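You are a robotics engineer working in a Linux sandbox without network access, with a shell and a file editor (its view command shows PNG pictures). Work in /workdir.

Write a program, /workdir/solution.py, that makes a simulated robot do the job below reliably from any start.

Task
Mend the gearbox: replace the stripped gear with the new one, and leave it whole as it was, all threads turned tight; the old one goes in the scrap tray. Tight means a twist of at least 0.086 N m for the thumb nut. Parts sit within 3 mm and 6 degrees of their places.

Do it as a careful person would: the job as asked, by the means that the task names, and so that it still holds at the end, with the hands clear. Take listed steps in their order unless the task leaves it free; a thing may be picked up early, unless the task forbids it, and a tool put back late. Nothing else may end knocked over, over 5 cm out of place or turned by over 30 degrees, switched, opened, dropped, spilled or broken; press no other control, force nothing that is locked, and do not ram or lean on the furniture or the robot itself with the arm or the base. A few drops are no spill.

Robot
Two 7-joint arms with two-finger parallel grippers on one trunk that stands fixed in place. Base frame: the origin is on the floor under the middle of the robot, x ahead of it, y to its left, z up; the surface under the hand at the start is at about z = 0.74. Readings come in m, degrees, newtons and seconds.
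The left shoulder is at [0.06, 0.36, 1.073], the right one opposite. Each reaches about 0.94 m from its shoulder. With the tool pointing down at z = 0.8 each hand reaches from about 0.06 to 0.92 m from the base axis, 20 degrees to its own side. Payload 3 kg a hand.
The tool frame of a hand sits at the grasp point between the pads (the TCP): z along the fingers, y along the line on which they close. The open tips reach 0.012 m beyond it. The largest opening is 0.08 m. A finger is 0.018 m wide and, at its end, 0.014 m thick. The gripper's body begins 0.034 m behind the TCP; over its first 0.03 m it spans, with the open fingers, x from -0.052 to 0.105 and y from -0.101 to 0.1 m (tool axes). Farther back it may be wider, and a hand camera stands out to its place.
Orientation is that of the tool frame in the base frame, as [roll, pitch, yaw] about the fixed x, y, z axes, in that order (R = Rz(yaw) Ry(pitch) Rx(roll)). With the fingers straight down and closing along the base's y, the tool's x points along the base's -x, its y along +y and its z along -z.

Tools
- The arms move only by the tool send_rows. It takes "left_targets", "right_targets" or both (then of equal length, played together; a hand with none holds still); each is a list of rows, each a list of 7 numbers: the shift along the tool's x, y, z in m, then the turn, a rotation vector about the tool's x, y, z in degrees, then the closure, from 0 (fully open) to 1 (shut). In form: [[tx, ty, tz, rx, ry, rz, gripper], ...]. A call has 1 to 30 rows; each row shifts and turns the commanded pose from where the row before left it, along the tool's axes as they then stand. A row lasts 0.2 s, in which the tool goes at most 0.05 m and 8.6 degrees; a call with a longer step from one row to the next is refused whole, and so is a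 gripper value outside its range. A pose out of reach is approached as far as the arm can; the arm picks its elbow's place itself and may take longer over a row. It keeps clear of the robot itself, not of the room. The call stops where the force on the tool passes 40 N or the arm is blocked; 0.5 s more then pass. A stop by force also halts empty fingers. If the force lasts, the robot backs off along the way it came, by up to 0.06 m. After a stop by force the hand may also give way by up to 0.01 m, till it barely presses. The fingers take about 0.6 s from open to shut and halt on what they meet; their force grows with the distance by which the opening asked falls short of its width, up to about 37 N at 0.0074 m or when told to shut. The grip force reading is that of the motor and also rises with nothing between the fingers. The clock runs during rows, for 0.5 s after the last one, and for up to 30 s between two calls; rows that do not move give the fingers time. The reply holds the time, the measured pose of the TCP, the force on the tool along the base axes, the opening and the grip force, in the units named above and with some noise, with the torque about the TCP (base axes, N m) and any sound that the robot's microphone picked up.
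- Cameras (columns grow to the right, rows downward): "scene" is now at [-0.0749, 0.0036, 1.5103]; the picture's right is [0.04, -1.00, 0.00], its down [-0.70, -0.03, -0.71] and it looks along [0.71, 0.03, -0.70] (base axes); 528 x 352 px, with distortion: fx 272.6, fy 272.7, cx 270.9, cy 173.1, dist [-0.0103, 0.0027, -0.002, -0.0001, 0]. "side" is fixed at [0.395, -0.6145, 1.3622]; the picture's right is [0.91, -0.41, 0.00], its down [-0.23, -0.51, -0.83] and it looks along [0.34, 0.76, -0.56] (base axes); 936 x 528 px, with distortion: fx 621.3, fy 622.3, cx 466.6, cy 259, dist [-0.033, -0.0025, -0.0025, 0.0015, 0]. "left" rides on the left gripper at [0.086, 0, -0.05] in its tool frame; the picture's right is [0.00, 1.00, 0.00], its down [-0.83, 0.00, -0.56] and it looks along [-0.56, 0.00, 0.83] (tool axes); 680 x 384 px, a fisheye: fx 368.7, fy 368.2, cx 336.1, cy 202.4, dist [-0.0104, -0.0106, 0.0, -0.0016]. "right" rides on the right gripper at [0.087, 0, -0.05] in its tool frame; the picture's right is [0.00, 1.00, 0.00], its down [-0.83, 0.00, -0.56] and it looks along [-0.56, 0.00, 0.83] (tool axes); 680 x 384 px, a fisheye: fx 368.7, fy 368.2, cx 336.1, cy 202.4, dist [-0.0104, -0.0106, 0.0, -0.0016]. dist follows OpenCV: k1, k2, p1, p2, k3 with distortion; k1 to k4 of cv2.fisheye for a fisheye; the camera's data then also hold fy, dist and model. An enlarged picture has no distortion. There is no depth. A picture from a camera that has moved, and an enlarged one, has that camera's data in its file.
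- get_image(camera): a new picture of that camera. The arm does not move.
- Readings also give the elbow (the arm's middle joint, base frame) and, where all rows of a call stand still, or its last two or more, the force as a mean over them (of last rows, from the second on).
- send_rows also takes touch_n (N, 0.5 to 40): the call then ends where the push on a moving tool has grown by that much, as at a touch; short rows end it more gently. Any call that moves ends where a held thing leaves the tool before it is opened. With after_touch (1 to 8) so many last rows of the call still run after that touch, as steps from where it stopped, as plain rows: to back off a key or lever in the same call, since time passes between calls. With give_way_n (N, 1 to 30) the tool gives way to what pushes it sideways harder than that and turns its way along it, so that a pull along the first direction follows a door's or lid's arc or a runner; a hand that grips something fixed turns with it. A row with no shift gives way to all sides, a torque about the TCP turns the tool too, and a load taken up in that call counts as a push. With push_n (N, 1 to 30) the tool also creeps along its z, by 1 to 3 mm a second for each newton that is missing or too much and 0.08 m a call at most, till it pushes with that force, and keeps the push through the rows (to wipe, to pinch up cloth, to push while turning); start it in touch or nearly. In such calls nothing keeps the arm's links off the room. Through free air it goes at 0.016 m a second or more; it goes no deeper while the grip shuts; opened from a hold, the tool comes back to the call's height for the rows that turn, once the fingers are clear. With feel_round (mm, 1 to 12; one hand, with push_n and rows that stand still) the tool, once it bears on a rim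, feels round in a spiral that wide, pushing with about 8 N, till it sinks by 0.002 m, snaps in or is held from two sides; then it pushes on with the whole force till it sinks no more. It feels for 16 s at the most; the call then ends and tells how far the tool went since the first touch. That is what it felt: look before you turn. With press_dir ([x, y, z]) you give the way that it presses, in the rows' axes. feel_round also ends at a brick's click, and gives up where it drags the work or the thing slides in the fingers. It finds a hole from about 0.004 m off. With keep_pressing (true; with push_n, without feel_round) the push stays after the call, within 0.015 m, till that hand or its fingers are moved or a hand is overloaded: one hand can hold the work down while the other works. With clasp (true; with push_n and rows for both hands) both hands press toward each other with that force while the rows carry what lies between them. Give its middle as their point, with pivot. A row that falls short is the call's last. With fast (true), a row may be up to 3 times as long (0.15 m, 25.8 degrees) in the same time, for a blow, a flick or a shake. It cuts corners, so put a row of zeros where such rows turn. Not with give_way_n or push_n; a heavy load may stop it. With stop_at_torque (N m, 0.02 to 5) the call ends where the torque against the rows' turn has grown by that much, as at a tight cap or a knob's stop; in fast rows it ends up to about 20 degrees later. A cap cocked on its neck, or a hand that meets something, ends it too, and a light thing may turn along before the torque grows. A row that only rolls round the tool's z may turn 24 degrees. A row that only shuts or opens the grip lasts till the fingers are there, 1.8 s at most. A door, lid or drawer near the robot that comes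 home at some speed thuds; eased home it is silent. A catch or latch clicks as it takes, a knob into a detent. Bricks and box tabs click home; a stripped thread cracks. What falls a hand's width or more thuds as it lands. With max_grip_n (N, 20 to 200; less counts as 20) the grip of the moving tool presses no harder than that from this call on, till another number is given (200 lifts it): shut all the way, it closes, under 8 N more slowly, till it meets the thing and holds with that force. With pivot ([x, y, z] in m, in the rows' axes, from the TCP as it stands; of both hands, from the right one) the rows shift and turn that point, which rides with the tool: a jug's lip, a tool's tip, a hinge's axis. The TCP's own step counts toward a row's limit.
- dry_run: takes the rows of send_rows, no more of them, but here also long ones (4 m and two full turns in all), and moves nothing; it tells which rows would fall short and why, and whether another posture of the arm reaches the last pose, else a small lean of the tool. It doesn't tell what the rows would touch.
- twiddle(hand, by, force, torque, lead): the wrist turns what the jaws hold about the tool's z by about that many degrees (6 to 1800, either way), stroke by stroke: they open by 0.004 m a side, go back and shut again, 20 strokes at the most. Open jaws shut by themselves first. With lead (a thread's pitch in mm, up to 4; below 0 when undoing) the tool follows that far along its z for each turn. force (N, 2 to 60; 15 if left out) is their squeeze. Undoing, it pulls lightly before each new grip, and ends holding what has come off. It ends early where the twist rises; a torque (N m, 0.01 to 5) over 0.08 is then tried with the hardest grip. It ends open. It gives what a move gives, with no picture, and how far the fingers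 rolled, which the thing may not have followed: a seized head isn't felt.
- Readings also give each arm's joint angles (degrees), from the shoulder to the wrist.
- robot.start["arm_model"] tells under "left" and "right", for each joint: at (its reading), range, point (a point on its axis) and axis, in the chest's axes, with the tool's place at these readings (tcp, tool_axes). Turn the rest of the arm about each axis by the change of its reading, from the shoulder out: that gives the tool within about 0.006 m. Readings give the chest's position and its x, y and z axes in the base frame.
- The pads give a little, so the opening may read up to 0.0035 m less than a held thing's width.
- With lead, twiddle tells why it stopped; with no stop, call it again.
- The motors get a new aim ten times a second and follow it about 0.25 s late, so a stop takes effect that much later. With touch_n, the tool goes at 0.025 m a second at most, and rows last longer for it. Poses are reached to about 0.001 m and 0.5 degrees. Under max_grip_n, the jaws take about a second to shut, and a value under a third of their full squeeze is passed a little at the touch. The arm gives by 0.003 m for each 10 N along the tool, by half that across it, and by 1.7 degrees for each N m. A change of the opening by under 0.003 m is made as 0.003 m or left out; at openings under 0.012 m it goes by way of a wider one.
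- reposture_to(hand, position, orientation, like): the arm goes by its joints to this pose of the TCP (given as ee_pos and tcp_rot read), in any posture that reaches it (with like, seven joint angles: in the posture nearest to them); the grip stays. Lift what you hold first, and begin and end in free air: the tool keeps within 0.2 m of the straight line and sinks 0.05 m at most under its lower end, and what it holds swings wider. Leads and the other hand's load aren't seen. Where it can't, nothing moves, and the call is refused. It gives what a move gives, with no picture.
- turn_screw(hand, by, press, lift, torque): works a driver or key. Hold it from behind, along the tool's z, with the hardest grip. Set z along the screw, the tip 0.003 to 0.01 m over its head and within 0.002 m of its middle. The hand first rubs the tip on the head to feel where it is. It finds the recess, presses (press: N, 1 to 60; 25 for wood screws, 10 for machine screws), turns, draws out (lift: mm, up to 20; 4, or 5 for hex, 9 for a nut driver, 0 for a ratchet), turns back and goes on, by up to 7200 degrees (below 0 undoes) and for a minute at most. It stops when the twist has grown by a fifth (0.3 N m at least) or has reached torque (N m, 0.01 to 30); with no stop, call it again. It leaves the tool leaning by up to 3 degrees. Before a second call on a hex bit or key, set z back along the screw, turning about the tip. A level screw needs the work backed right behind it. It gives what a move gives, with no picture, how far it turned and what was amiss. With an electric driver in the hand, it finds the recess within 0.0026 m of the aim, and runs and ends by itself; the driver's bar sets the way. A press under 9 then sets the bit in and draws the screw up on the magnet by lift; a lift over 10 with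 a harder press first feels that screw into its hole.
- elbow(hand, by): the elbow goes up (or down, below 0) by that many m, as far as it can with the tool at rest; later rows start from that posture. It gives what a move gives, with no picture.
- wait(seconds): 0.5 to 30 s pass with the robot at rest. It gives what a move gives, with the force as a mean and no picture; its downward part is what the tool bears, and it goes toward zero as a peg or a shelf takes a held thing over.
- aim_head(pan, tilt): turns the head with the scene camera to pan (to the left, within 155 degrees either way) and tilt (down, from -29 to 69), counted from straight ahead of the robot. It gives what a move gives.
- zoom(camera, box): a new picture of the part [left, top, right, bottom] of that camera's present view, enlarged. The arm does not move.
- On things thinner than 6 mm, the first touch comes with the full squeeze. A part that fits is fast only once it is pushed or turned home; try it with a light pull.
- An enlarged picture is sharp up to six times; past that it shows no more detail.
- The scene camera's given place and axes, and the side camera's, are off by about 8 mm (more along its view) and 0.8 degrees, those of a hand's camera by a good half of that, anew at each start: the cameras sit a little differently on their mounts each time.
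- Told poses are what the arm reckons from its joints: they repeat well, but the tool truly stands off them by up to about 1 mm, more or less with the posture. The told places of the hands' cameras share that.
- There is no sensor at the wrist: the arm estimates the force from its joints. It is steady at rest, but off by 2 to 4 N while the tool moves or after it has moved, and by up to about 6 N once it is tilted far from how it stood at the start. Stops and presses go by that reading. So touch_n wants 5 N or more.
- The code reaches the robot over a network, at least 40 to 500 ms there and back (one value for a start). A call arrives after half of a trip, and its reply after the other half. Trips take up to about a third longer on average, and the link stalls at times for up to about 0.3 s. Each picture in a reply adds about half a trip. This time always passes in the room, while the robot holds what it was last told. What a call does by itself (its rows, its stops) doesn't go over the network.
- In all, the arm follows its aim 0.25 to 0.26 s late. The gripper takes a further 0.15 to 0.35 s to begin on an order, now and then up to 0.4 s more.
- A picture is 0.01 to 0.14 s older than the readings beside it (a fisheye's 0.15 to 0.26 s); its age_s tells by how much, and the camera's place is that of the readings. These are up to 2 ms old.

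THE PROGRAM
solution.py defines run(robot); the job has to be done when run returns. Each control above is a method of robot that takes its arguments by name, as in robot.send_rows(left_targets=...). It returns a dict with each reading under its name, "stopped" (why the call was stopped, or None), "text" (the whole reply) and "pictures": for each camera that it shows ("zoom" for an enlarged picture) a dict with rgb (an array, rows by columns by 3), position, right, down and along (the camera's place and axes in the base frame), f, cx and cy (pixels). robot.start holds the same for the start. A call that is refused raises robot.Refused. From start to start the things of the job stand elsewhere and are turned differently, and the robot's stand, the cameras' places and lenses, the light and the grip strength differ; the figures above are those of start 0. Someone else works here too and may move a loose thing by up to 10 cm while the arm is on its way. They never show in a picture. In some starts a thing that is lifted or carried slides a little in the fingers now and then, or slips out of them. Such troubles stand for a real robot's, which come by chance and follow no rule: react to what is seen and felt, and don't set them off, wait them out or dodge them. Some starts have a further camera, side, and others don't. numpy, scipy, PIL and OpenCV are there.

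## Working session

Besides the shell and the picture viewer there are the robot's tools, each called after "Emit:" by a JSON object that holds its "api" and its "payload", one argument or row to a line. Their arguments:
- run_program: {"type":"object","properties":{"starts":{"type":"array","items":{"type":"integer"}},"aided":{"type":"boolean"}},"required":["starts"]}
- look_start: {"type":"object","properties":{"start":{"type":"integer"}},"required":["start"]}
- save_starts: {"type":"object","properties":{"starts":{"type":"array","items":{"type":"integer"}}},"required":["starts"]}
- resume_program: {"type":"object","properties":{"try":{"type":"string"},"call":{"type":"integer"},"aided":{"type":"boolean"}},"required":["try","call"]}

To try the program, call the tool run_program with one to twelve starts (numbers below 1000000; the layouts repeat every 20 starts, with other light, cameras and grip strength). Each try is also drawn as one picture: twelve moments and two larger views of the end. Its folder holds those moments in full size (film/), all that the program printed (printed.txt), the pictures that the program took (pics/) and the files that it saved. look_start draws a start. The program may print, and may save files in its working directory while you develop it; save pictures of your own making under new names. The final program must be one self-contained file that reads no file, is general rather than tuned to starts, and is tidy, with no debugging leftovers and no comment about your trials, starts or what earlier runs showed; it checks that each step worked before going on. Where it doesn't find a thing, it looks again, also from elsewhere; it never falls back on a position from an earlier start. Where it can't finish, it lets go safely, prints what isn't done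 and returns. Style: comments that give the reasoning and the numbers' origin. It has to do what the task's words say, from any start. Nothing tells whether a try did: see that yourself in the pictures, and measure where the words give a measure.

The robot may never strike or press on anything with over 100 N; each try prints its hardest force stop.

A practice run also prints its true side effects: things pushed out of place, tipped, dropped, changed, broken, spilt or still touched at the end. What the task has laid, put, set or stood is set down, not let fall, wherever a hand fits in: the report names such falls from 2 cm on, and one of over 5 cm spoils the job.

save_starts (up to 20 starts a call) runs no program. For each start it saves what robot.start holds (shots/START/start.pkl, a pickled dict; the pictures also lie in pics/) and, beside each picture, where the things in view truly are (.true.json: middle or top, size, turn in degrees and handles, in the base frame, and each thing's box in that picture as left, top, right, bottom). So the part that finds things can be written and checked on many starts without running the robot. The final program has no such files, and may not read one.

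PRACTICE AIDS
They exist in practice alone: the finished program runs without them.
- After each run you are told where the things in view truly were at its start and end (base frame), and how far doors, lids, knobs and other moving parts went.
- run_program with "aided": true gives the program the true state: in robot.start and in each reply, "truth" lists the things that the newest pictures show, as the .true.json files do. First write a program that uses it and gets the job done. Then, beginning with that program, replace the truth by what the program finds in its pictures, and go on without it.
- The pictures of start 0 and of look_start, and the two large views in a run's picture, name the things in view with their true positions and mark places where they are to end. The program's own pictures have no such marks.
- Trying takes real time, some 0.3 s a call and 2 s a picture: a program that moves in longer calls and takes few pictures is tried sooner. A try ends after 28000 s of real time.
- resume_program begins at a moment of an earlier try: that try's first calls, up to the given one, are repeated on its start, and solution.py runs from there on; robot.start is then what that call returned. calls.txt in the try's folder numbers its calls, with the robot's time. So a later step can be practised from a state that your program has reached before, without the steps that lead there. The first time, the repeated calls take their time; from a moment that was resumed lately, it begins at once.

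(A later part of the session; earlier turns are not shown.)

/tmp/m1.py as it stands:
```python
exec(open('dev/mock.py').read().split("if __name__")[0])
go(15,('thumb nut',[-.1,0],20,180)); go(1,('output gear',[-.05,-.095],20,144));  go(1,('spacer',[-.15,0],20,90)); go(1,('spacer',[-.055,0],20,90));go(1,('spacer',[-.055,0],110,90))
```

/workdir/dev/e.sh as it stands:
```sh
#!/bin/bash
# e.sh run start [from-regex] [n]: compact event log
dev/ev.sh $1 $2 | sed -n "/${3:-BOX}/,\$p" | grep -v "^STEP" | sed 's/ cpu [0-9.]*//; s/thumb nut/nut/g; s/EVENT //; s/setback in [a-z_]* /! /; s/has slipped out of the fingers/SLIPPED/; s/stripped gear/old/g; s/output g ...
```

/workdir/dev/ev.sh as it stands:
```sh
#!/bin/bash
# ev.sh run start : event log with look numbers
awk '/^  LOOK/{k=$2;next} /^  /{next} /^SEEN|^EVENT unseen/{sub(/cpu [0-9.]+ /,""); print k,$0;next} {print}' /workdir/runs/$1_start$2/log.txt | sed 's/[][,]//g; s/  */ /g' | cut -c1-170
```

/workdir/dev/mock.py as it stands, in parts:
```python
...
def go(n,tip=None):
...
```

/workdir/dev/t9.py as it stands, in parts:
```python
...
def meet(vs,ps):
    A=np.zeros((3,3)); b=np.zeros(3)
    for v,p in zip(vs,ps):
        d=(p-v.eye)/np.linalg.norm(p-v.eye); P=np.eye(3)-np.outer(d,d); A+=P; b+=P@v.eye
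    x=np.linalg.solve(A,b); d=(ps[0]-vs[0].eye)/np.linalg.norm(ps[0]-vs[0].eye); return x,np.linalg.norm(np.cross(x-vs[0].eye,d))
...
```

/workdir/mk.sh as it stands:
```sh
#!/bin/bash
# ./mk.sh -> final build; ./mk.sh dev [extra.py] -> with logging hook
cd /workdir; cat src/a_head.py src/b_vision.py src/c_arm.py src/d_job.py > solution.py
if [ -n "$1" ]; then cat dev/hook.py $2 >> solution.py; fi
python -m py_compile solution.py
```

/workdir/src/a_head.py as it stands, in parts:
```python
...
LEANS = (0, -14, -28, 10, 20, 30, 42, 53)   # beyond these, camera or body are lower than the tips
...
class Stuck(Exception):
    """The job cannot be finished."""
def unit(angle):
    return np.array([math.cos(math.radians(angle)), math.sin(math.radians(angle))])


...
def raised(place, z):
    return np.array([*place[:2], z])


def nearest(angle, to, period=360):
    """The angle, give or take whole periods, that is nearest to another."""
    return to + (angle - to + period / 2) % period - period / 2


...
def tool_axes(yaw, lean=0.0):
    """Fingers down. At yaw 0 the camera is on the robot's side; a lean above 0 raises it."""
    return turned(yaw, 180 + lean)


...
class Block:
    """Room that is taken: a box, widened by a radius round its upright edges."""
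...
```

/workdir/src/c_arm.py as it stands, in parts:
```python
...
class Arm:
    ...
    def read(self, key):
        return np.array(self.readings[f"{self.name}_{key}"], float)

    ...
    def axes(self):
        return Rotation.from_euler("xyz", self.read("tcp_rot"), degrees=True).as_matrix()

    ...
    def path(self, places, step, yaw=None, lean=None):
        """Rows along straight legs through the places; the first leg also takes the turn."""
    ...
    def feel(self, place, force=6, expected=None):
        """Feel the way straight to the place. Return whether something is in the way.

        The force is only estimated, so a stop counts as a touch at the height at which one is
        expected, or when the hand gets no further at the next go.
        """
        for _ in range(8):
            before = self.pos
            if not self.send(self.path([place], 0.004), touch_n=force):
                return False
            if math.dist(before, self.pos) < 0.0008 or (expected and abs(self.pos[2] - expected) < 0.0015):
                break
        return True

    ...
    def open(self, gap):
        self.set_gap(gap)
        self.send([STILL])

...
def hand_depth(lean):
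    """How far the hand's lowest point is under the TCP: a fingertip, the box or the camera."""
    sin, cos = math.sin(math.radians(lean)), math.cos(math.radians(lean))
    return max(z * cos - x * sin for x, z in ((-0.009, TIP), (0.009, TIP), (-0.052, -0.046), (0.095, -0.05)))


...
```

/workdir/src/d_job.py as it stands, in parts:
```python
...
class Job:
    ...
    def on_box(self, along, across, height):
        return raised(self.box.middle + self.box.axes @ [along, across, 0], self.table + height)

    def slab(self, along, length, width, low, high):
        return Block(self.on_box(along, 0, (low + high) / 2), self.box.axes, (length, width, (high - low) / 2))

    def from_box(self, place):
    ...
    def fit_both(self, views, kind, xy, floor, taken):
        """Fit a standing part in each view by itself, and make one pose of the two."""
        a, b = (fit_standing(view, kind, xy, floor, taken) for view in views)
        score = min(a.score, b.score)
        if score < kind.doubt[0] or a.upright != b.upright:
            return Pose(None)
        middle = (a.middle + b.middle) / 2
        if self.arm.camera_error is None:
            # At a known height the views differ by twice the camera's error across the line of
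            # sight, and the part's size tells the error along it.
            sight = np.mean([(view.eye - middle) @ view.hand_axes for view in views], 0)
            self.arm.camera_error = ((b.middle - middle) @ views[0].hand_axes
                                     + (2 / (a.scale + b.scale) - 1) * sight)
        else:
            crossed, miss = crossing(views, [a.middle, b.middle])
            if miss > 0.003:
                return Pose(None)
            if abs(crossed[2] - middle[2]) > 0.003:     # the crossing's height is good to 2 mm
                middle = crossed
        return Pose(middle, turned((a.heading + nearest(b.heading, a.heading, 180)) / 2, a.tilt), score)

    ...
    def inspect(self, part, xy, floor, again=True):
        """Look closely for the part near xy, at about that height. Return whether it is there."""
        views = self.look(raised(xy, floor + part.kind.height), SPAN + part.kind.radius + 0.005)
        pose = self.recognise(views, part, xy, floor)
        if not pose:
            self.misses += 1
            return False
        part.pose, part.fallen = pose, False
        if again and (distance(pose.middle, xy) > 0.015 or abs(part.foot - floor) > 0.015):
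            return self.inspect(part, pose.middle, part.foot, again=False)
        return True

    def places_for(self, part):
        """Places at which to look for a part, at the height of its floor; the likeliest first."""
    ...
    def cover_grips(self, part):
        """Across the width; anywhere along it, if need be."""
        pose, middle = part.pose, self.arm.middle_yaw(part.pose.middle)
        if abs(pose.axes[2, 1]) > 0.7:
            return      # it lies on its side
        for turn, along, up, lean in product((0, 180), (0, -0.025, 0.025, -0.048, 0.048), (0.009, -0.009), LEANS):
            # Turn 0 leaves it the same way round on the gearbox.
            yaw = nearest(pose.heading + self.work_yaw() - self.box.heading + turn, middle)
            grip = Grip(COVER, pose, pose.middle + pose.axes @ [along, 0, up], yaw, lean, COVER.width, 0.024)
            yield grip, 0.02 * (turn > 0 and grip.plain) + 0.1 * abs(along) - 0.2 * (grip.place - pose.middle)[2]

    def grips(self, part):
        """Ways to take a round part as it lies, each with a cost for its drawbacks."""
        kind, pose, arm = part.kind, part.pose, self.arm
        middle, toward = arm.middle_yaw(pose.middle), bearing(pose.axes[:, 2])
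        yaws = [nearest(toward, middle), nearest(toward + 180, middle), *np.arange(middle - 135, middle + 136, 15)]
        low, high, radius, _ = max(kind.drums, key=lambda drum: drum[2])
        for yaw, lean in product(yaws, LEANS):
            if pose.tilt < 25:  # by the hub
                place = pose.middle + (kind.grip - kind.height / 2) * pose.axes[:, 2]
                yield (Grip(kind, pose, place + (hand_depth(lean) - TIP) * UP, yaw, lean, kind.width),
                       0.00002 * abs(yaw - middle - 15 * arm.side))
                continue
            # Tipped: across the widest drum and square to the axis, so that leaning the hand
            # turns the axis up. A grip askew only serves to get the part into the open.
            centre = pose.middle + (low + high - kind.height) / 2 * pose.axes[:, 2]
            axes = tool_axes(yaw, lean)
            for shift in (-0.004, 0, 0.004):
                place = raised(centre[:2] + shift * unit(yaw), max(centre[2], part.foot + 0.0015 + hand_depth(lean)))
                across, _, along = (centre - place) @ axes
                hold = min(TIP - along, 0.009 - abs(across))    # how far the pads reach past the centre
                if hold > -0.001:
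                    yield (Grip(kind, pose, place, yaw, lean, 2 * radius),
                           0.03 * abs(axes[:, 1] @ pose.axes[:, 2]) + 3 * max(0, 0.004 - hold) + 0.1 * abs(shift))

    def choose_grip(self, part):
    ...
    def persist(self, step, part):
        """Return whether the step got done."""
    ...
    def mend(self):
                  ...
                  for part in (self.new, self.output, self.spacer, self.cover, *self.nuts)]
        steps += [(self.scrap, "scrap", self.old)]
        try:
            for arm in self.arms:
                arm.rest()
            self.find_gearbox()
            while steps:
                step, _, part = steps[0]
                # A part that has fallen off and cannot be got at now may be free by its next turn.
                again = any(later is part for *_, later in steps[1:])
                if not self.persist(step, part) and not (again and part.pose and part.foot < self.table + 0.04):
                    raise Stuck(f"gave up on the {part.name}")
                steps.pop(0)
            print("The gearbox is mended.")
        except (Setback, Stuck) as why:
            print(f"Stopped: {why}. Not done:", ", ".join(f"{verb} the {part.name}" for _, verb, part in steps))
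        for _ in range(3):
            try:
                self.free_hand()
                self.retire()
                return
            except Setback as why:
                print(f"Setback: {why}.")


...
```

```bash
cd /workdir && f(){ cut -c1-235 | sed 's/\[-\?1[78][0-9.]*, \([-0-9.]*\), \([-0-9.]*\)\]/[\1 \2]/; s/STOP stopped in row \([0-9]*\) ([a-z ]*): the force on the tool/STOP \1/; s/send //'; }; grep -n "does not get down" -B5 runs/033_start1039/log.txt | f | head -24; echo; grep -n "limit at" -B3 -A1 runs/033_start1094/log.txt | f; echo;  grep -n "did not get" -B8 runs/033_start1017/log.txt | f
```

```text
156-  #125 l 3 {'touch_n': 15} t 315.0 [0.5926, 0.034, 0.8483] [-0.2 90.0] F [-4.1, -0.5, -4.1] op 0.0143 J [25, 31, 7, 110, -5, 39, -55]  
157-  #126 l 3  t 316.2 [0.5932, 0.0341, 0.91] [-0.2 90.0] F [0.6, 0.4, -2.0] op 0.0143 J [24, 24, 8, 110, -4, 46, -56]  
158-  #127 l 13  t 319.4 [0.4557, 0.1701, 0.79] [-0.1 90.0] F [-1.3, -0.1, -1.2] op 0.0143 J [20, 18, 5, 148, -6, 15, -60]  
159-  #128 l 11 {'touch_n': 6} t 321.6 [0.4553, 0.17, 0.7674] [-0.1 90.0] F [-0.1, 0.1, 0.6] op 0.0143 J [21, 22, 4, 147, -8, 12, -59] STOP 8 changed by as much as was aske
160-  #129 l 5 {'touch_n': 6} t 322.6 [0.4553, 0.1701, 0.7674] [-0.2 90.0] F [-0.3, -0.3, 0.5] op 0.0143 J [20, 22, 4, 147, -8, 12, -59] STOP 2 changed by as much as was as
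161:EVENT setback in take_off the spacer does not get down to the table there
162-  #131 l 6  t 326.9 [0.4561, 0.1693, 0.9109] [-0.2 90.0] F [-1.2, -0.8, -0.9] op 0.0143 J [17, -2, 9, 148, 0, 34, -64]  
163-  #132 l 8  t 329.2 [0.4957, 0.2216, 0.7904] [-0.1 90.0] F [-0.8, 0.0, -1.6] op 0.0143 J [13, 20, 3, 144, -5, 16, -69]  
164-  #133 l 11 {'touch_n': 6} t 331.4 [0.4955, 0.2226, 0.7674] [-0.2 90.0] F [-0.2, 0.7, 1.1] op 0.0143 J [14, 24, 3, 143, -6, 13, -68] STOP 8 changed by as much as was a
165-  #134 l 5 {'touch_n': 6} t 332.4 [0.4958, 0.2222, 0.7673] [-0.2 90.0] F [-1.7, 1.2, 2.4] op 0.0143 J [14, 24, 3, 143, -6, 13, -68] STOP 2 changed by as much as was as
166:EVENT setback in free_hand the spacer does not get down to the table there
167-  #136 l 6  t 336.8 [0.4951, 0.2221, 0.9103] [-0.2 90.0] F [-0.4, -0.2, -1.7] op 0.0143 J [11, 0, 6, 145, 0, 34, -72]  
168-  #137 l 12  t 339.9 [0.3916, 0.0818, 0.7895] [-0.1 90.0] F [-0.4, 0.2, 0.6] op 0.0143 J [25, 18, 12, 148, -15, 15, -39]  
169-  #138 l 11 {'touch_n': 6} t 342.0 [0.3913, 0.0819, 0.7672] [-0.2 90.0] F [-0.5, -0.3, 2.1] op 0.0143 J [27, 22, 9, 147, -18, 12, -37] STOP 8 changed by as much as was
170-  #139 l 5 {'touch_n': 6} t 343.0 [0.3913, 0.082, 0.7672] [-0.2 90.0] F [0.3, -0.9, 1.0] op 0.0143 J [27, 22, 9, 147, -18, 12, -37] STOP 2 changed by as much as was ask
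171:EVENT setback in free_hand the spacer does not get down to the table there

47-  #36 l 14  t 58.9 [0.5929, 0.0531, 0.9102] [-0.2 90.2] F [0.0, 0.5, 2.5] op 0.08 J [-1, 27, 33, 112, -20, 47, -47]  
48-  #37 l 1  t 59.7 [0.5924, 0.0526, 0.8787] [-0.2 90.2] F [-0.6, -0.4, -1.5] op 0.08 J [0, 30, 31, 112, -22, 44, -45]  
49-  #38 l 4  t 61.8 [0.5924, 0.0531, 0.8783] [-0.2 90.2] F [-0.4, -0.6, -1.3] op 0.0095 J [0, 30, 31, 112, -22, 44, -45]  
50:  #39 l 11 {'touch_n': 6} t 63.7 [0.5928, 0.0533, 0.8581] [-0.2 90.2] F [-1.2, -1.6, 0.1] op 0.0095 J [1, 32, 30, 112, -24, 42, -44] STOP 7 passed its limit at 40 N (the
51-  #40 l 2  t 64.8 [0.5926, 0.0527, 0.9097] [-0.2 90.2] F [-0.5, -1.2, -0.3] op 0.0095 J [-1, 27, 33, 112, -20, 47, -47]  
--
292-  #235 l 1  t 533.0 [0.5912, 0.0324, 0.842] [0.2 90.1] F [-0.6, -2.1, 1.5] op 0.0262 J [32, 31, 0, 111, -1, 37, -58]  
293-  #236 l 1  t 533.8 [0.5914, 0.0324, 0.8552] [0.2 90.6] F [0.1, 0.1, 0.3] op 0.0262 J [31, 30, 0, 111, 0, 39, -58]  
294-  #237 l 4  t 535.9 [0.5916, 0.0323, 0.8547] [0.2 90.6] F [0.0, -0.4, 1.1] op 0.0086 J [31, 30, 0, 111, 0, 39, -58]  
295:  #238 l 7 {'touch_n': 6} t 537.4 [0.5916, 0.0323, 0.8443] [0.2 90.6] F [0.6, 0.3, 2.4] op 0.0086 J [31, 31, 1, 111, 0, 38, -58] STOP 5 passed its limit at 40 N (the re
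296-  #239 l 2  t 538.4 [0.5914, 0.0326, 0.9104] [0.3 90.6] F [0.5, -0.3, -0.5] op 0.0086 J [31, 24, 1, 111, 0, 45, -58]  

262-SEEN cover left at [496. 180.] 0.74 [496.5, 179.3, 757.3] h-90 t0 s0.88 cpu 1.3 TRUE [0.496, 0.181, 0.757] y-90 tilt 0
263-GRIP cover yaw -90 lean 0 at [497. 179. 766.] play 0.024 slant 0 release 0 room 11.7 cpu 0.0
264-  #213 l 14  t 487.5 [0.4969, 0.1789, 0.91] [-0.1 90.1] F [-1.1, -0.1, 0.0] op 0.079 J [-26, 4, 48, 142, -5, 35, -64]  
265-  #214 l 24 {'touch_n': 12} t 493.6 [0.497, 0.1792, 0.8169] [-0.1 90.4] F [-0.1, -0.7, 1.3] op 0.079 J [-18, 21, 36, 141, -30, 25, -46]  
266-  #215 l 13 {'touch_n': 6} t 496.2 [0.4968, 0.1795, 0.7862] [-0.1 90.4] F [-0.5, 0.6, 0.6] op 0.079 J [-13, 26, 30, 139, -36, 22, -41] STOP 10 changed by as much as wa
267-  #216 l 5 {'touch_n': 6} t 497.2 [0.4969, 0.1797, 0.7862] [-0.1 90.4] F [0.3, 1.0, 0.7] op 0.079 J [-13, 26, 30, 139, -36, 22, -41] STOP 2 changed by as much as was a
268-  #217 l 1  t 497.9 [0.4968, 0.1796, 0.7863] [-0.1 90.4] F [0.2, 0.7, -0.4] op 0.079 J [-13, 26, 30, 139, -36, 22, -41]  
269-  #218 l 1  t 498.7 [0.4966, 0.18, 0.8162] [0.0 90.4] F [-1.1, 0.6, -1.8] op 0.079 J [-17, 21, 35, 141, -30, 25, -46]  
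270:EVENT setback in put_on the fingers did not get the cover free
```

```bash
cd /workdir && python - <<'EOF'
import glob,re,numpy as np
for f in sorted(glob.glob('runs/033_start*/log.txt')):
    sc={}; un=0
    for l in open(f):
        m=re.match(r'SEEN (.*?) (left|right) .* t0 s([0-9.]+)',l)
        if m: sc.setdefault(m.group(1)[:3],[]).append(float(m.group(3)))
        un+=l.startswith('EVENT unseen')
    felt=[float(l.split()[-1]) for l in open(f) if l.startswith('FELT')]
    print(f[14:18],{k:min(v) for k,v in sc.items()},'unseen',un,felt)
EOF
```

```text
1000 {'thu': 0.88, 'new': 0.72, 'cov': 0.81, 'spa': 0.92, 'out': 0.76, 'str': 0.69} unseen 2 [0.4, -0.2, -0.1, -0.1, -0.2, -0.0, -0.2]
1017 {'thu': 0.83, 'new': 0.71, 'cov': 0.8, 'spa': 0.86, 'out': 0.75, 'str': 0.69} unseen 0 [0.3, 0.0, 0.0, 0.0, 0.1, 0.1, -0.1]
1018 {'thu': 0.9, 'new': 0.73, 'cov': 0.82, 'spa': 0.86, 'out': 0.68, 'str': 0.71} unseen 0 [0.3, 0.0, -0.1, 0.0, 0.1, 0.0, 0.1]
1035 {'thu': 0.9, 'new': 0.72, 'cov': 0.8, 'spa': 0.9, 'out': 0.69, 'str': 0.69} unseen 0 [0.9, -0.3, -0.1, -0.1, -0.2, -0.3, -0.4]
1039 {'thu': 0.89, 'new': 0.74, 'cov': 0.81, 'spa': 0.92, 'out': 0.81, 'str': 0.64} unseen 8 [0.7, 0.2, -0.1, -0.2, -0.4, 0.0, -0.1]
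1049 {'thu': 0.9, 'new': 0.74, 'cov': 0.84, 'spa': 0.83, 'out': 0.76, 'str': 0.71} unseen 0 [0.3, 0.3, 0.2, 0.0, -0.3, 0.1, 0.0]
1050 {'thu': 0.89, 'new': 0.69, 'cov': 0.79, 'spa': 0.89, 'out': 0.72, 'str': 0.69} unseen 0 [0.1, 0.0, -0.2, -0.2, -0.2, -0.3, -0.2]
1065 {'thu': 0.87, 'new': 0.68, 'cov': 0.78, 'spa': 0.91, 'out': 0.75, 'str': 0.66} unseen 1 [0.1, -0.1, 0.0, 0.1, 0.2, 0.0, 0.0]
1082 {'thu': 0.86, 'new': 0.73, 'cov': 0.85, 'spa': 0.87, 'out': 0.69, 'str': 0.63} unseen 0 [0.2, 0.2, 0.4, 0.2, 0.5, 0.5, 0.3]
1089 {'thu': 0.87, 'new': 0.72, 'cov': 0.82, 'spa': 0.9, 'out': 0.76, 'str': 0.69} unseen 0 [0.4, 0.1, -0.1, 0.0, -0.1, -0.2, -0.0]
1091 {'thu': 0.89, 'new': 0.73, 'cov': 0.83, 'spa': 0.93, 'out': 0.76, 'str': 0.7} unseen 0 [0.5, -0.3, 0.0, -0.1, 0.1, -0.2, -0.3]
1094 {'thu': 0.86, 'new': 0.76, 'cov': 0.84, 'spa': 0.92, 'out': 0.75, 'str': 0.69} unseen 0 [0.1, 0.1, 0.2, 0.1, 0.4, 0.2, 0.2]
```

```bash
cd /workdir && f(){ cut -c1-235 | sed 's/\[-\?1[78][0-9.]*, \([-0-9.]*\), \([-0-9.]*\)\]/[\1 \2]/; s/STOP stopped in row \([0-9]*\) ([a-z ]*): the force on the tool/STOP \1/; s/send //; s/J \[.*\]//'; }; sed -n '140,156p;172,200p' runs/033_start1039/log.txt | grep -v zoom | f; dev/e.sh 033 1039 "does not get" 22; grep -h "^SEEN" runs/033_*/log.txt runs/02[67]_*/log.txt | python -c "
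import sys,re,numpy as np
E={}
for l in sys.stdin:
    m=re.match(r'SEEN (.*?) (left|right) at .*?\] \S+ (\[.*?\]) h\S+ t0 .*TRUE (\[.*?\]) y\S+ tilt 0',l)
    if m:
        e=np.array(eval(m.group(3)))-1000*np.array(eval(m.group(4)))
        if np.abs(e).max()<15: E.setdefault(m.group(1),[]).append(e)
for k,v in E.items(): v=np.array(v); print(k,len(v),'z',np.percentile(v[:,2],[0,1,5,50,95,99,100]).round(1),'xy',np.percentile(np.hypot(v[:,0],v[:,1]),[50,95,100]).round(1))"
```

```text
  #114 l 9  t 300.4 [0.5932, 0.0546, 1.0026] [0.2 -124.8] F [0.1, 1.2, 0.1] op 0.0715   
  LOOK k012
SEEN spacer left at [593.  55.] 0.833 [593.1, 34.5, 837.7] h0 t0 s0.93 cpu 0.8 TRUE [0.592, 0.033, 0.837] y-90 tilt 0
STEP take_off spacer t 300.4 call 115
  #116 l 1  t 302.0 [0.5932, 0.0334, 1.0031] [0.1 -126.5] F [-0.3, 1.2, 0.3] op 0.0715   
  #117 l 1  t 302.8 [0.5931, 0.0335, 1.0023] [0.1 -126.5] F [0.1, 1.4, 0.6] op 0.0715   
  #119 l 9  t 305.4 [0.5933, 0.0338, 1.0027] [-0.1 53.3] F [-0.5, -0.2, 0.4] op 0.0715   
  LOOK k013
SEEN spacer left at [593.  34.] 0.833 [593.6, 33.9, 834.5] h0 t0 s0.92 cpu 0.8 TRUE [0.592, 0.033, 0.837] y-90 tilt 0
  #121 l 5  t 307.8 [0.5934, 0.034, 0.9109] [-0.1 90.2] F [-1.0, -0.2, 0.6] op 0.0336   
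  #122 l 5 {'touch_n': 12} t 309.4 [0.5936, 0.0339, 0.8935] [-0.1 90.0] F [0.2, -0.1, 1.1] op 0.0336   
  #123 l 13 {'touch_n': 6} t 312.6 [0.5936, 0.0339, 0.8432] [-0.1 90.0] F [-0.1, 0.7, 0.6] op 0.0336   
  #124 l 1 {'max_grip_n': 30} t 313.8 [0.5928, 0.034, 0.843] [-0.2 90.0] F [-3.3, 0.6, 0.0] op 0.0143   
  #125 l 3 {'touch_n': 15} t 315.0 [0.5926, 0.034, 0.8483] [-0.2 90.0] F [-4.1, -0.5, -4.1] op 0.0143   
  #141 l 6  t 347.4 [0.3911, 0.0817, 0.9112] [-0.2 90.0] F [-0.2, 0.1, -1.4] op 0.0143   
  #142 l 16  t 351.3 [0.5078, -0.1461, 0.7899] [-0.1 90.0] F [-1.3, -0.2, 0.1] op 0.0124   heard: thud
  #143 l 11 {'touch_n': 6} t 354.0 [0.508, -0.1461, 0.7597] [-0.1 90.0] F [0.1, -0.2, 1.0] op 0.0124  STOP 10 changed by as much as was ask
  #144 l 4 {'touch_n': 6} t 355.1 [0.5081, -0.1464, 0.7597] [-0.1 90.0] F [-0.9, -1.4, 1.1] op 0.0124  STOP 3 changed by as much as was ask
  #145 l 1  t 356.3 [0.508, -0.1464, 0.7597] [-0.1 90.0] F [-0.6, -0.2, 0.6] op 0.0283   
  #146 l 4  t 357.6 [0.5077, -0.1459, 0.9102] [-0.1 90.0] F [-0.5, 0.1, -0.7] op 0.0283   
STEP take_off spacer t 357.6 call 146
  #147 l 7  t 359.7 [0.5076, -0.1457, 0.9099] [0.1 36.4] F [-0.7, -0.3, 0.7] op 0.0283   
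  #148 l 1  t 360.5 [0.5075, -0.1463, 0.9105] [0.0 36.5] F [-0.9, -0.8, 0.2] op 0.0283   
  #150 l 9  t 363.1 [0.5078, -0.1465, 0.91] [0.3 -143.6] F [-1.2, 0.2, 0.4] op 0.0283   
  LOOK k014
SEEN spacer left at [ 508. -146.] 0.741 [508.6, -146.9, 745.7] h0 t0 s0.95 cpu 0.8 TRUE [0.508, -0.147, 0.745] y-90 tilt 0
STEP take_off output gear t 363.1 call 151
  #152 l 6  t 365.9 [0.5929, 0.0332, 0.9924] [-0.2 -126.6] F [-1.2, -0.2, 0.1] op 0.0283   
  #153 l 1  t 366.7 [0.5925, 0.0335, 0.9928] [0.0 -126.7] F [-0.7, -0.5, 0.1] op 0.0283   
  #155 l 9  t 369.3 [0.5925, 0.0337, 0.9928] [0.1 53.2] F [0.0, 0.1, -0.1] op 0.0283   
  LOOK k015
EVENT unseen output gear left at [593.  34.] 0.816  cpu 46.0 
  #157 l 10  t 402.0 [0.5928, 0.0845, 1.0025] [0.0 -22.4] F [-0.1, -0.3, -0.3] op 0.0283   
  #158 l 1  t 402.8 [0.593, 0.0845, 1.0025] [0.0 -22.2] F [0.1, -0.3, -1.0] op 0.0283   
  #160 l 9  t 405.4 [0.5931, 0.0846, 1.0029] [0.1 157.8] F [-0.7, 0.4, 0.2] op 0.0283   
  LOOK k016
EVENT unseen output gear left at [593.  85.] 0.826  cpu 31.2 
! the spacer does not get down to the table there
k014 spacer left 508 -146 745 h0 t0 s0.95 T 0.508 -0.147 0.745 y-90 t0
k015 unseen out left at 593 34 0.816 
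k016 unseen out left at 593 85 0.826 
k018 unseen out left at 449 53 0.741 
k019 unseen out left at 448 112 0.741 
k020 unseen out left at 654 63 0.741 
k021 unseen out left at 639 -84 0.741 
k023 unseen out left at 672 -79 0.741 
k025 out left 470 -147 749 h0 t0 s0.81 T 0.47 -0.148 0.748 y-92 t0
k026 old left 593 63.8 819 h0 t0 s0.67 T 0.592 0.063 0.819 y-90 t0
k027 old left 642 -129 758 h0 t0 s0.64 T 0.641 -0.13 0.758 y-90 t0
k028 new left 556 288 754 h0 t0 s0.76 T 0.555 0.288 0.754 y-160 t0
GRIP new yaw -68 lean 0 at 556 289 770 release 0 room 95.9
FELT new 0.2
k029 out left 470 -147 749 h0 t0 s0.81 T 0.47 -0.148 0.748 y-92 t0
GRIP out yaw -51 lean 0 at 471 -147 763 release 0 room 7.8
FELT out -0.1
k030 spacer left 508 -146 745 h0 t0 s0.94 T 0.508 -0.147 0.745 y-90 t0
GRIP spacer yaw -108 lean 0 at 508 -147 755 release 0 room 11.6
FELT spacer -0.2
k031 cover left 434 -62.1 757 h-90 t0 s0.96 T 0.433 -0.062 0.757 y-90 t0
thumb nut 361 z [-1.4 -1.1 -0.3  0.   0.8  1.3  1.3] xy [0.9 1.7 2.1]
new gear 88 z [-0.1 -0.1 -0.1  0.2  0.9  1.3  1.3] xy [0.9 1.7 2. ]
cover 96 z [-0.3 -0.3 -0.1  0.2  1.   1.3  1.3] xy [0.8 2.  2.2]
spacer 111 z [-2.5 -0.1 -0.1  0.2  1.1  1.3  1.3] xy [0.9 1.8 2.2]
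output gear 95 z [-1.4 -0.4  0.4  0.7  1.8  3.3  3.3] xy [0.9 1.6 2.1]
stripped gear 113 z [-0.1 -0.1 -0.   0.3  1.1  1.3  1.3] xy [0.7 1.7 2.1]
```

```bash
cd /workdir && python - <<'EOF'
def sub(path, a, b):
    s=open(path).read(); assert s.count(a)==1,(path,a,s.count(a)); open(path,'w').write(s.replace(a,b))
D='src/d_job.py'; C='src/c_arm.py'
sub(D,'''        part.pose, part.fallen = pose, False
''','''        part.pose, part.fallen = pose, False
        # Pictures tell the height only to 3 mm, but no part lies under the table or its seat.
        sunk = self.table + (part.kind.seat if part.seat and part.on_axis else 0) - part.foot
        if 0 < sunk < 0.006:
            pose.middle[2] += sunk
''')
sub(D,'''# the crossing's height is good to 2 mm''','''# more than the crossing's own error''')
sub(C,'''        expected, or when the hand gets no further at the next go.
''','''        expected, or when the hand gets no further at the next go. A stop takes 0.25 s, so the
        hand goes more slowly toward what it knows it will meet.
''')
sub(C,'''self.path([place], 0.004), touch_n=force):''','''self.path([place], 0.0025 if expected else 0.004), touch_n=force):''')
EOF
./mk.sh dev && python dev/smoke.py | tail -2; grep -n "unseen" runs/033_start1000/log.txt runs/033_start1065/log.txt | cut -c1-200;  dev/e.sh 033 1094 "slipped" 22; dev/e.sh 033 1017 "slipped" 12
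```

```text
The gearbox is mended.
415 log lines
runs/033_start1000/log.txt:228:EVENT unseen new gear left at [691.  33.] 0.825  cpu 35.2 TRUE [0.667, 0.112, 0.754] y86 tilt 0
runs/033_start1000/log.txt:235:EVENT unseen new gear left at [691. -27.] 0.825  cpu 32.7 TRUE [0.667, 0.112, 0.754] y86 tilt 0
runs/033_start1065/log.txt:40:EVENT unseen new gear left at [549.  51.] 0.74  cpu 7.0 TRUE [0.666, 0.059, 0.754] y112 tilt 0
! the nut SLIPPED
k011 nut left 494 -4.8 744 h0 t0 s0.92 T 0.494 -0.004 0.746 y49 t0
GRIP nut yaw -10 lean 0 at 494 -5 753 release 0 room 14.4
k012 cover left 592 53.9 829 h-90 t0 s0.84 T 0.592 0.054 0.829 y-90 t0
k013 spacer left 592 32.9 837 h0 t0 s0.92 T 0.592 0.033 0.837 y-90 t0
k014 spacer left 592 32.5 837 h0 t0 s0.93 T 0.592 0.033 0.837 y-90 t0
k015 out left 592 32.8 823 h0 t0 s0.77 T 0.592 0.033 0.823 y-90 t0
k016 old left 592 62.6 819 h0 t0 s0.72 T 0.592 0.063 0.819 y-90 t0
k017 old left 572 -110 758 h0 t0 s0.69 T 0.572 -0.11 0.758 y-90 t0
k018 new left 516 240 754 h0 t0 s0.76 T 0.515 0.241 0.754 y101 t0
GRIP new yaw -75 lean 0 at 516 240 769 release 0 room 29.0
FELT new 0.1
k019 out left 377 25.7 748 h0 t0 s0.75 T 0.376 0.026 0.748 y-90 t0
GRIP out yaw -107 lean 0 at 377 26 762 release 0 room 29.6
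! the out SLIPPED
k020 out left 377 21.1 748 h0 t0 s0.76 T 0.377 0.021 0.748 y-112 t0
GRIP out yaw -107 lean 0 at 378 21 762 release 0 room 27.8
FELT out 0.2
k021 spacer left 457 -61.2 745 h0 t0 s0.93 T 0.457 -0.061 0.745 y-90 t0
GRIP spacer yaw -107 lean 0 at 457 -61 754 release 0 room 16.8
FELT spacer 0.1
k022 cover left 399 159 757 h-90 t0 s0.96 T 0.398 0.16 0.757 y-90 t0
! the cover SLIPPED
k020 cover left 560 133 757 h-90 t0 s0.91 T 0.56 0.135 0.757 y-90 t0
GRIP cover yaw -90 lean 0 at 560 158 766 play 0.024 release 0 room 11.7
DOWN 0.4883 0.2247 0.9109 (0 np.float64(0.0))
k021 cover left 480 202 757 h-111 t0 s0.89 T 0.48 0.203 0.757 y-111 t0
GRIP cover yaw -111 lean 0 at 480 202 766 play 0.024 release 0 room 11.7
FELT cover 0.1
k022 nut left 492 60.7 746 h0 t0 s0.83 T 0.493 0.062 0.746 y-1 t0
GRIP nut yaw -95 lean 0 at 493 61 755 release 0 room 17.9
! the nut SLIPPED
k024 nut left 561 82.0 745 h0 t0 s0.90 T 0.562 0.083 0.746 y-3 t0
GRIP nut yaw -29 lean -14 at 562 82 755 release -14 room 8.0
```

```bash
cd /workdir
./mk.sh; python -m pyflakes solution.py 2>&1 | head; awk 'length>110{print FILENAME": "FNR": "length}' src/[a-d]_head.py src/b_vision.py src/c_arm.py src/d_job.py; python - <<'EOF'
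import ast,re
s=open('/workdir/solution.py').read(); t=ast.parse(s)
names=[n.name for n in ast.walk(t) if isinstance(n,(ast.FunctionDef,ast.ClassDef))]+[x.id for n in t.body if isinstance(n,ast.Assign) for x in n.targets if isinstance(x,ast.Name)]+[a.asname or a.name for n in t.body if isinstance(n,(ast.Import,ast.ImportFrom)) for a in n.names]
print([n for n in set(names) if len(re.findall(r'\b'+n+r'\b',s))<2], s.count('\n'))
EOF
```

```text
python3.13: No module named pyflakes
src/d_job.py: 77: 111
src/d_job.py: 318: 114
src/d_job.py: 322: 113
src/d_job.py: 328: 115
src/d_job.py: 341: 117
src/d_job.py: 346: 114
src/d_job.py: 678: 112
src/d_job.py: 683: 112
[] 1520
```

```bash
cd /workdir && python - <<'EOF'
def sub(path, a, b):
    s=open(path).read(); assert s.count(a)==1,(path,a,s.count(a)); open(path,'w').write(s.replace(a,b))
D='src/d_job.py'
sub(D,'''        return Block(self.on_box(along, 0, (low + high) / 2), self.box.axes, (length, width, (high - low) / 2))
''','''        half = (high - low) / 2
        return Block(self.on_box(along, 0, low + half), self.box.axes, (length, width, half))
''')
sub(D,'''        for turn, along, up, lean in product((0, 180), (0, -0.025, 0.025, -0.048, 0.048), (0.009, -0.009), LEANS):
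''','''        shifts = (0, -0.025, 0.025, -0.048, 0.048)
        for turn, along, up, lean in product((0, 180), shifts, (0.009, -0.009), LEANS):
''')
sub(D,'''            yield grip, 0.02 * (turn > 0 and grip.plain) + 0.1 * abs(along) - 0.2 * (grip.place - pose.middle)[2]
''','''            higher = (grip.place - pose.middle)[2]
            yield grip, 0.02 * (turn > 0 and grip.plain) + 0.1 * abs(along) - 0.2 * higher
''')
sub(D,'''        yaws = [nearest(toward, middle), nearest(toward + 180, middle), *np.arange(middle - 135, middle + 136, 15)]
''','''        yaws = [nearest(toward, middle), nearest(toward + 180, middle), *middle + np.arange(-135, 136, 15)]
''')
sub(D,'''            axes = tool_axes(yaw, lean)
            for shift in (-0.004, 0, 0.004):
                place = raised(centre[:2] + shift * unit(yaw), max(centre[2], part.foot + 0.0015 + hand_depth(lean)))
''','''            axes, z = tool_axes(yaw, lean), max(centre[2], part.foot + 0.0015 + hand_depth(lean))
            askew = abs(axes[:, 1] @ pose.axes[:, 2])
            for shift in (-0.004, 0, 0.004):
                place = raised(centre[:2] + shift * unit(yaw), z)
''')
sub(D,'''                           0.03 * abs(axes[:, 1] @ pose.axes[:, 2]) + 3 * max(0, 0.004 - hold) + 0.1 * abs(shift))
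''','''                           0.03 * askew + 3 * max(0, 0.004 - hold) + 0.1 * abs(shift))
''')
sub(D,'''                # A part that has fallen off and cannot be got at now may be free by its next turn.
                again = any(later is part for *_, later in steps[1:])
                if not self.persist(step, part) and not (again and part.pose and part.foot < self.table + 0.04):
                    raise Stuck(f"gave up on the {part.name}")
''','''                if not self.persist(step, part):
                    # A part that has fallen off and cannot be got at may be free by its next turn.
                    again = any(later is part for *_, later in steps[1:])
                    if not (again and part.pose and part.foot < self.table + 0.04):
                        raise Stuck(f"gave up on the {part.name}")
''')
sub(D,'''            print(f"Stopped: {why}. Not done:", ", ".join(f"{verb} the {part.name}" for _, verb, part in steps))
''','''            undone = ", ".join(f"{verb} the {part.name}" for _, verb, part in steps)
            print(f"Stopped: {why}. Not done: {undone}.")
''')
EOF
./mk.sh dev && python dev/smoke.py | tail -2 && python /tmp/m1.py 2>&1 | grep -a -o "calls.*\|mended\|Stop.*\|Error.*" | tr '\n' ' '
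```

```text
The gearbox is mended.
415 log lines
mended calls 348 mended calls 315 mended calls 300 mended calls 315 mended calls 315 
```

```bash
cd /workdir && ./mk.sh && tail -4 solution.py && grep -c "truth\|Spy\|STRESS" solution.py
```

```text
def run(robot):
    Job(robot).mend()
1
```

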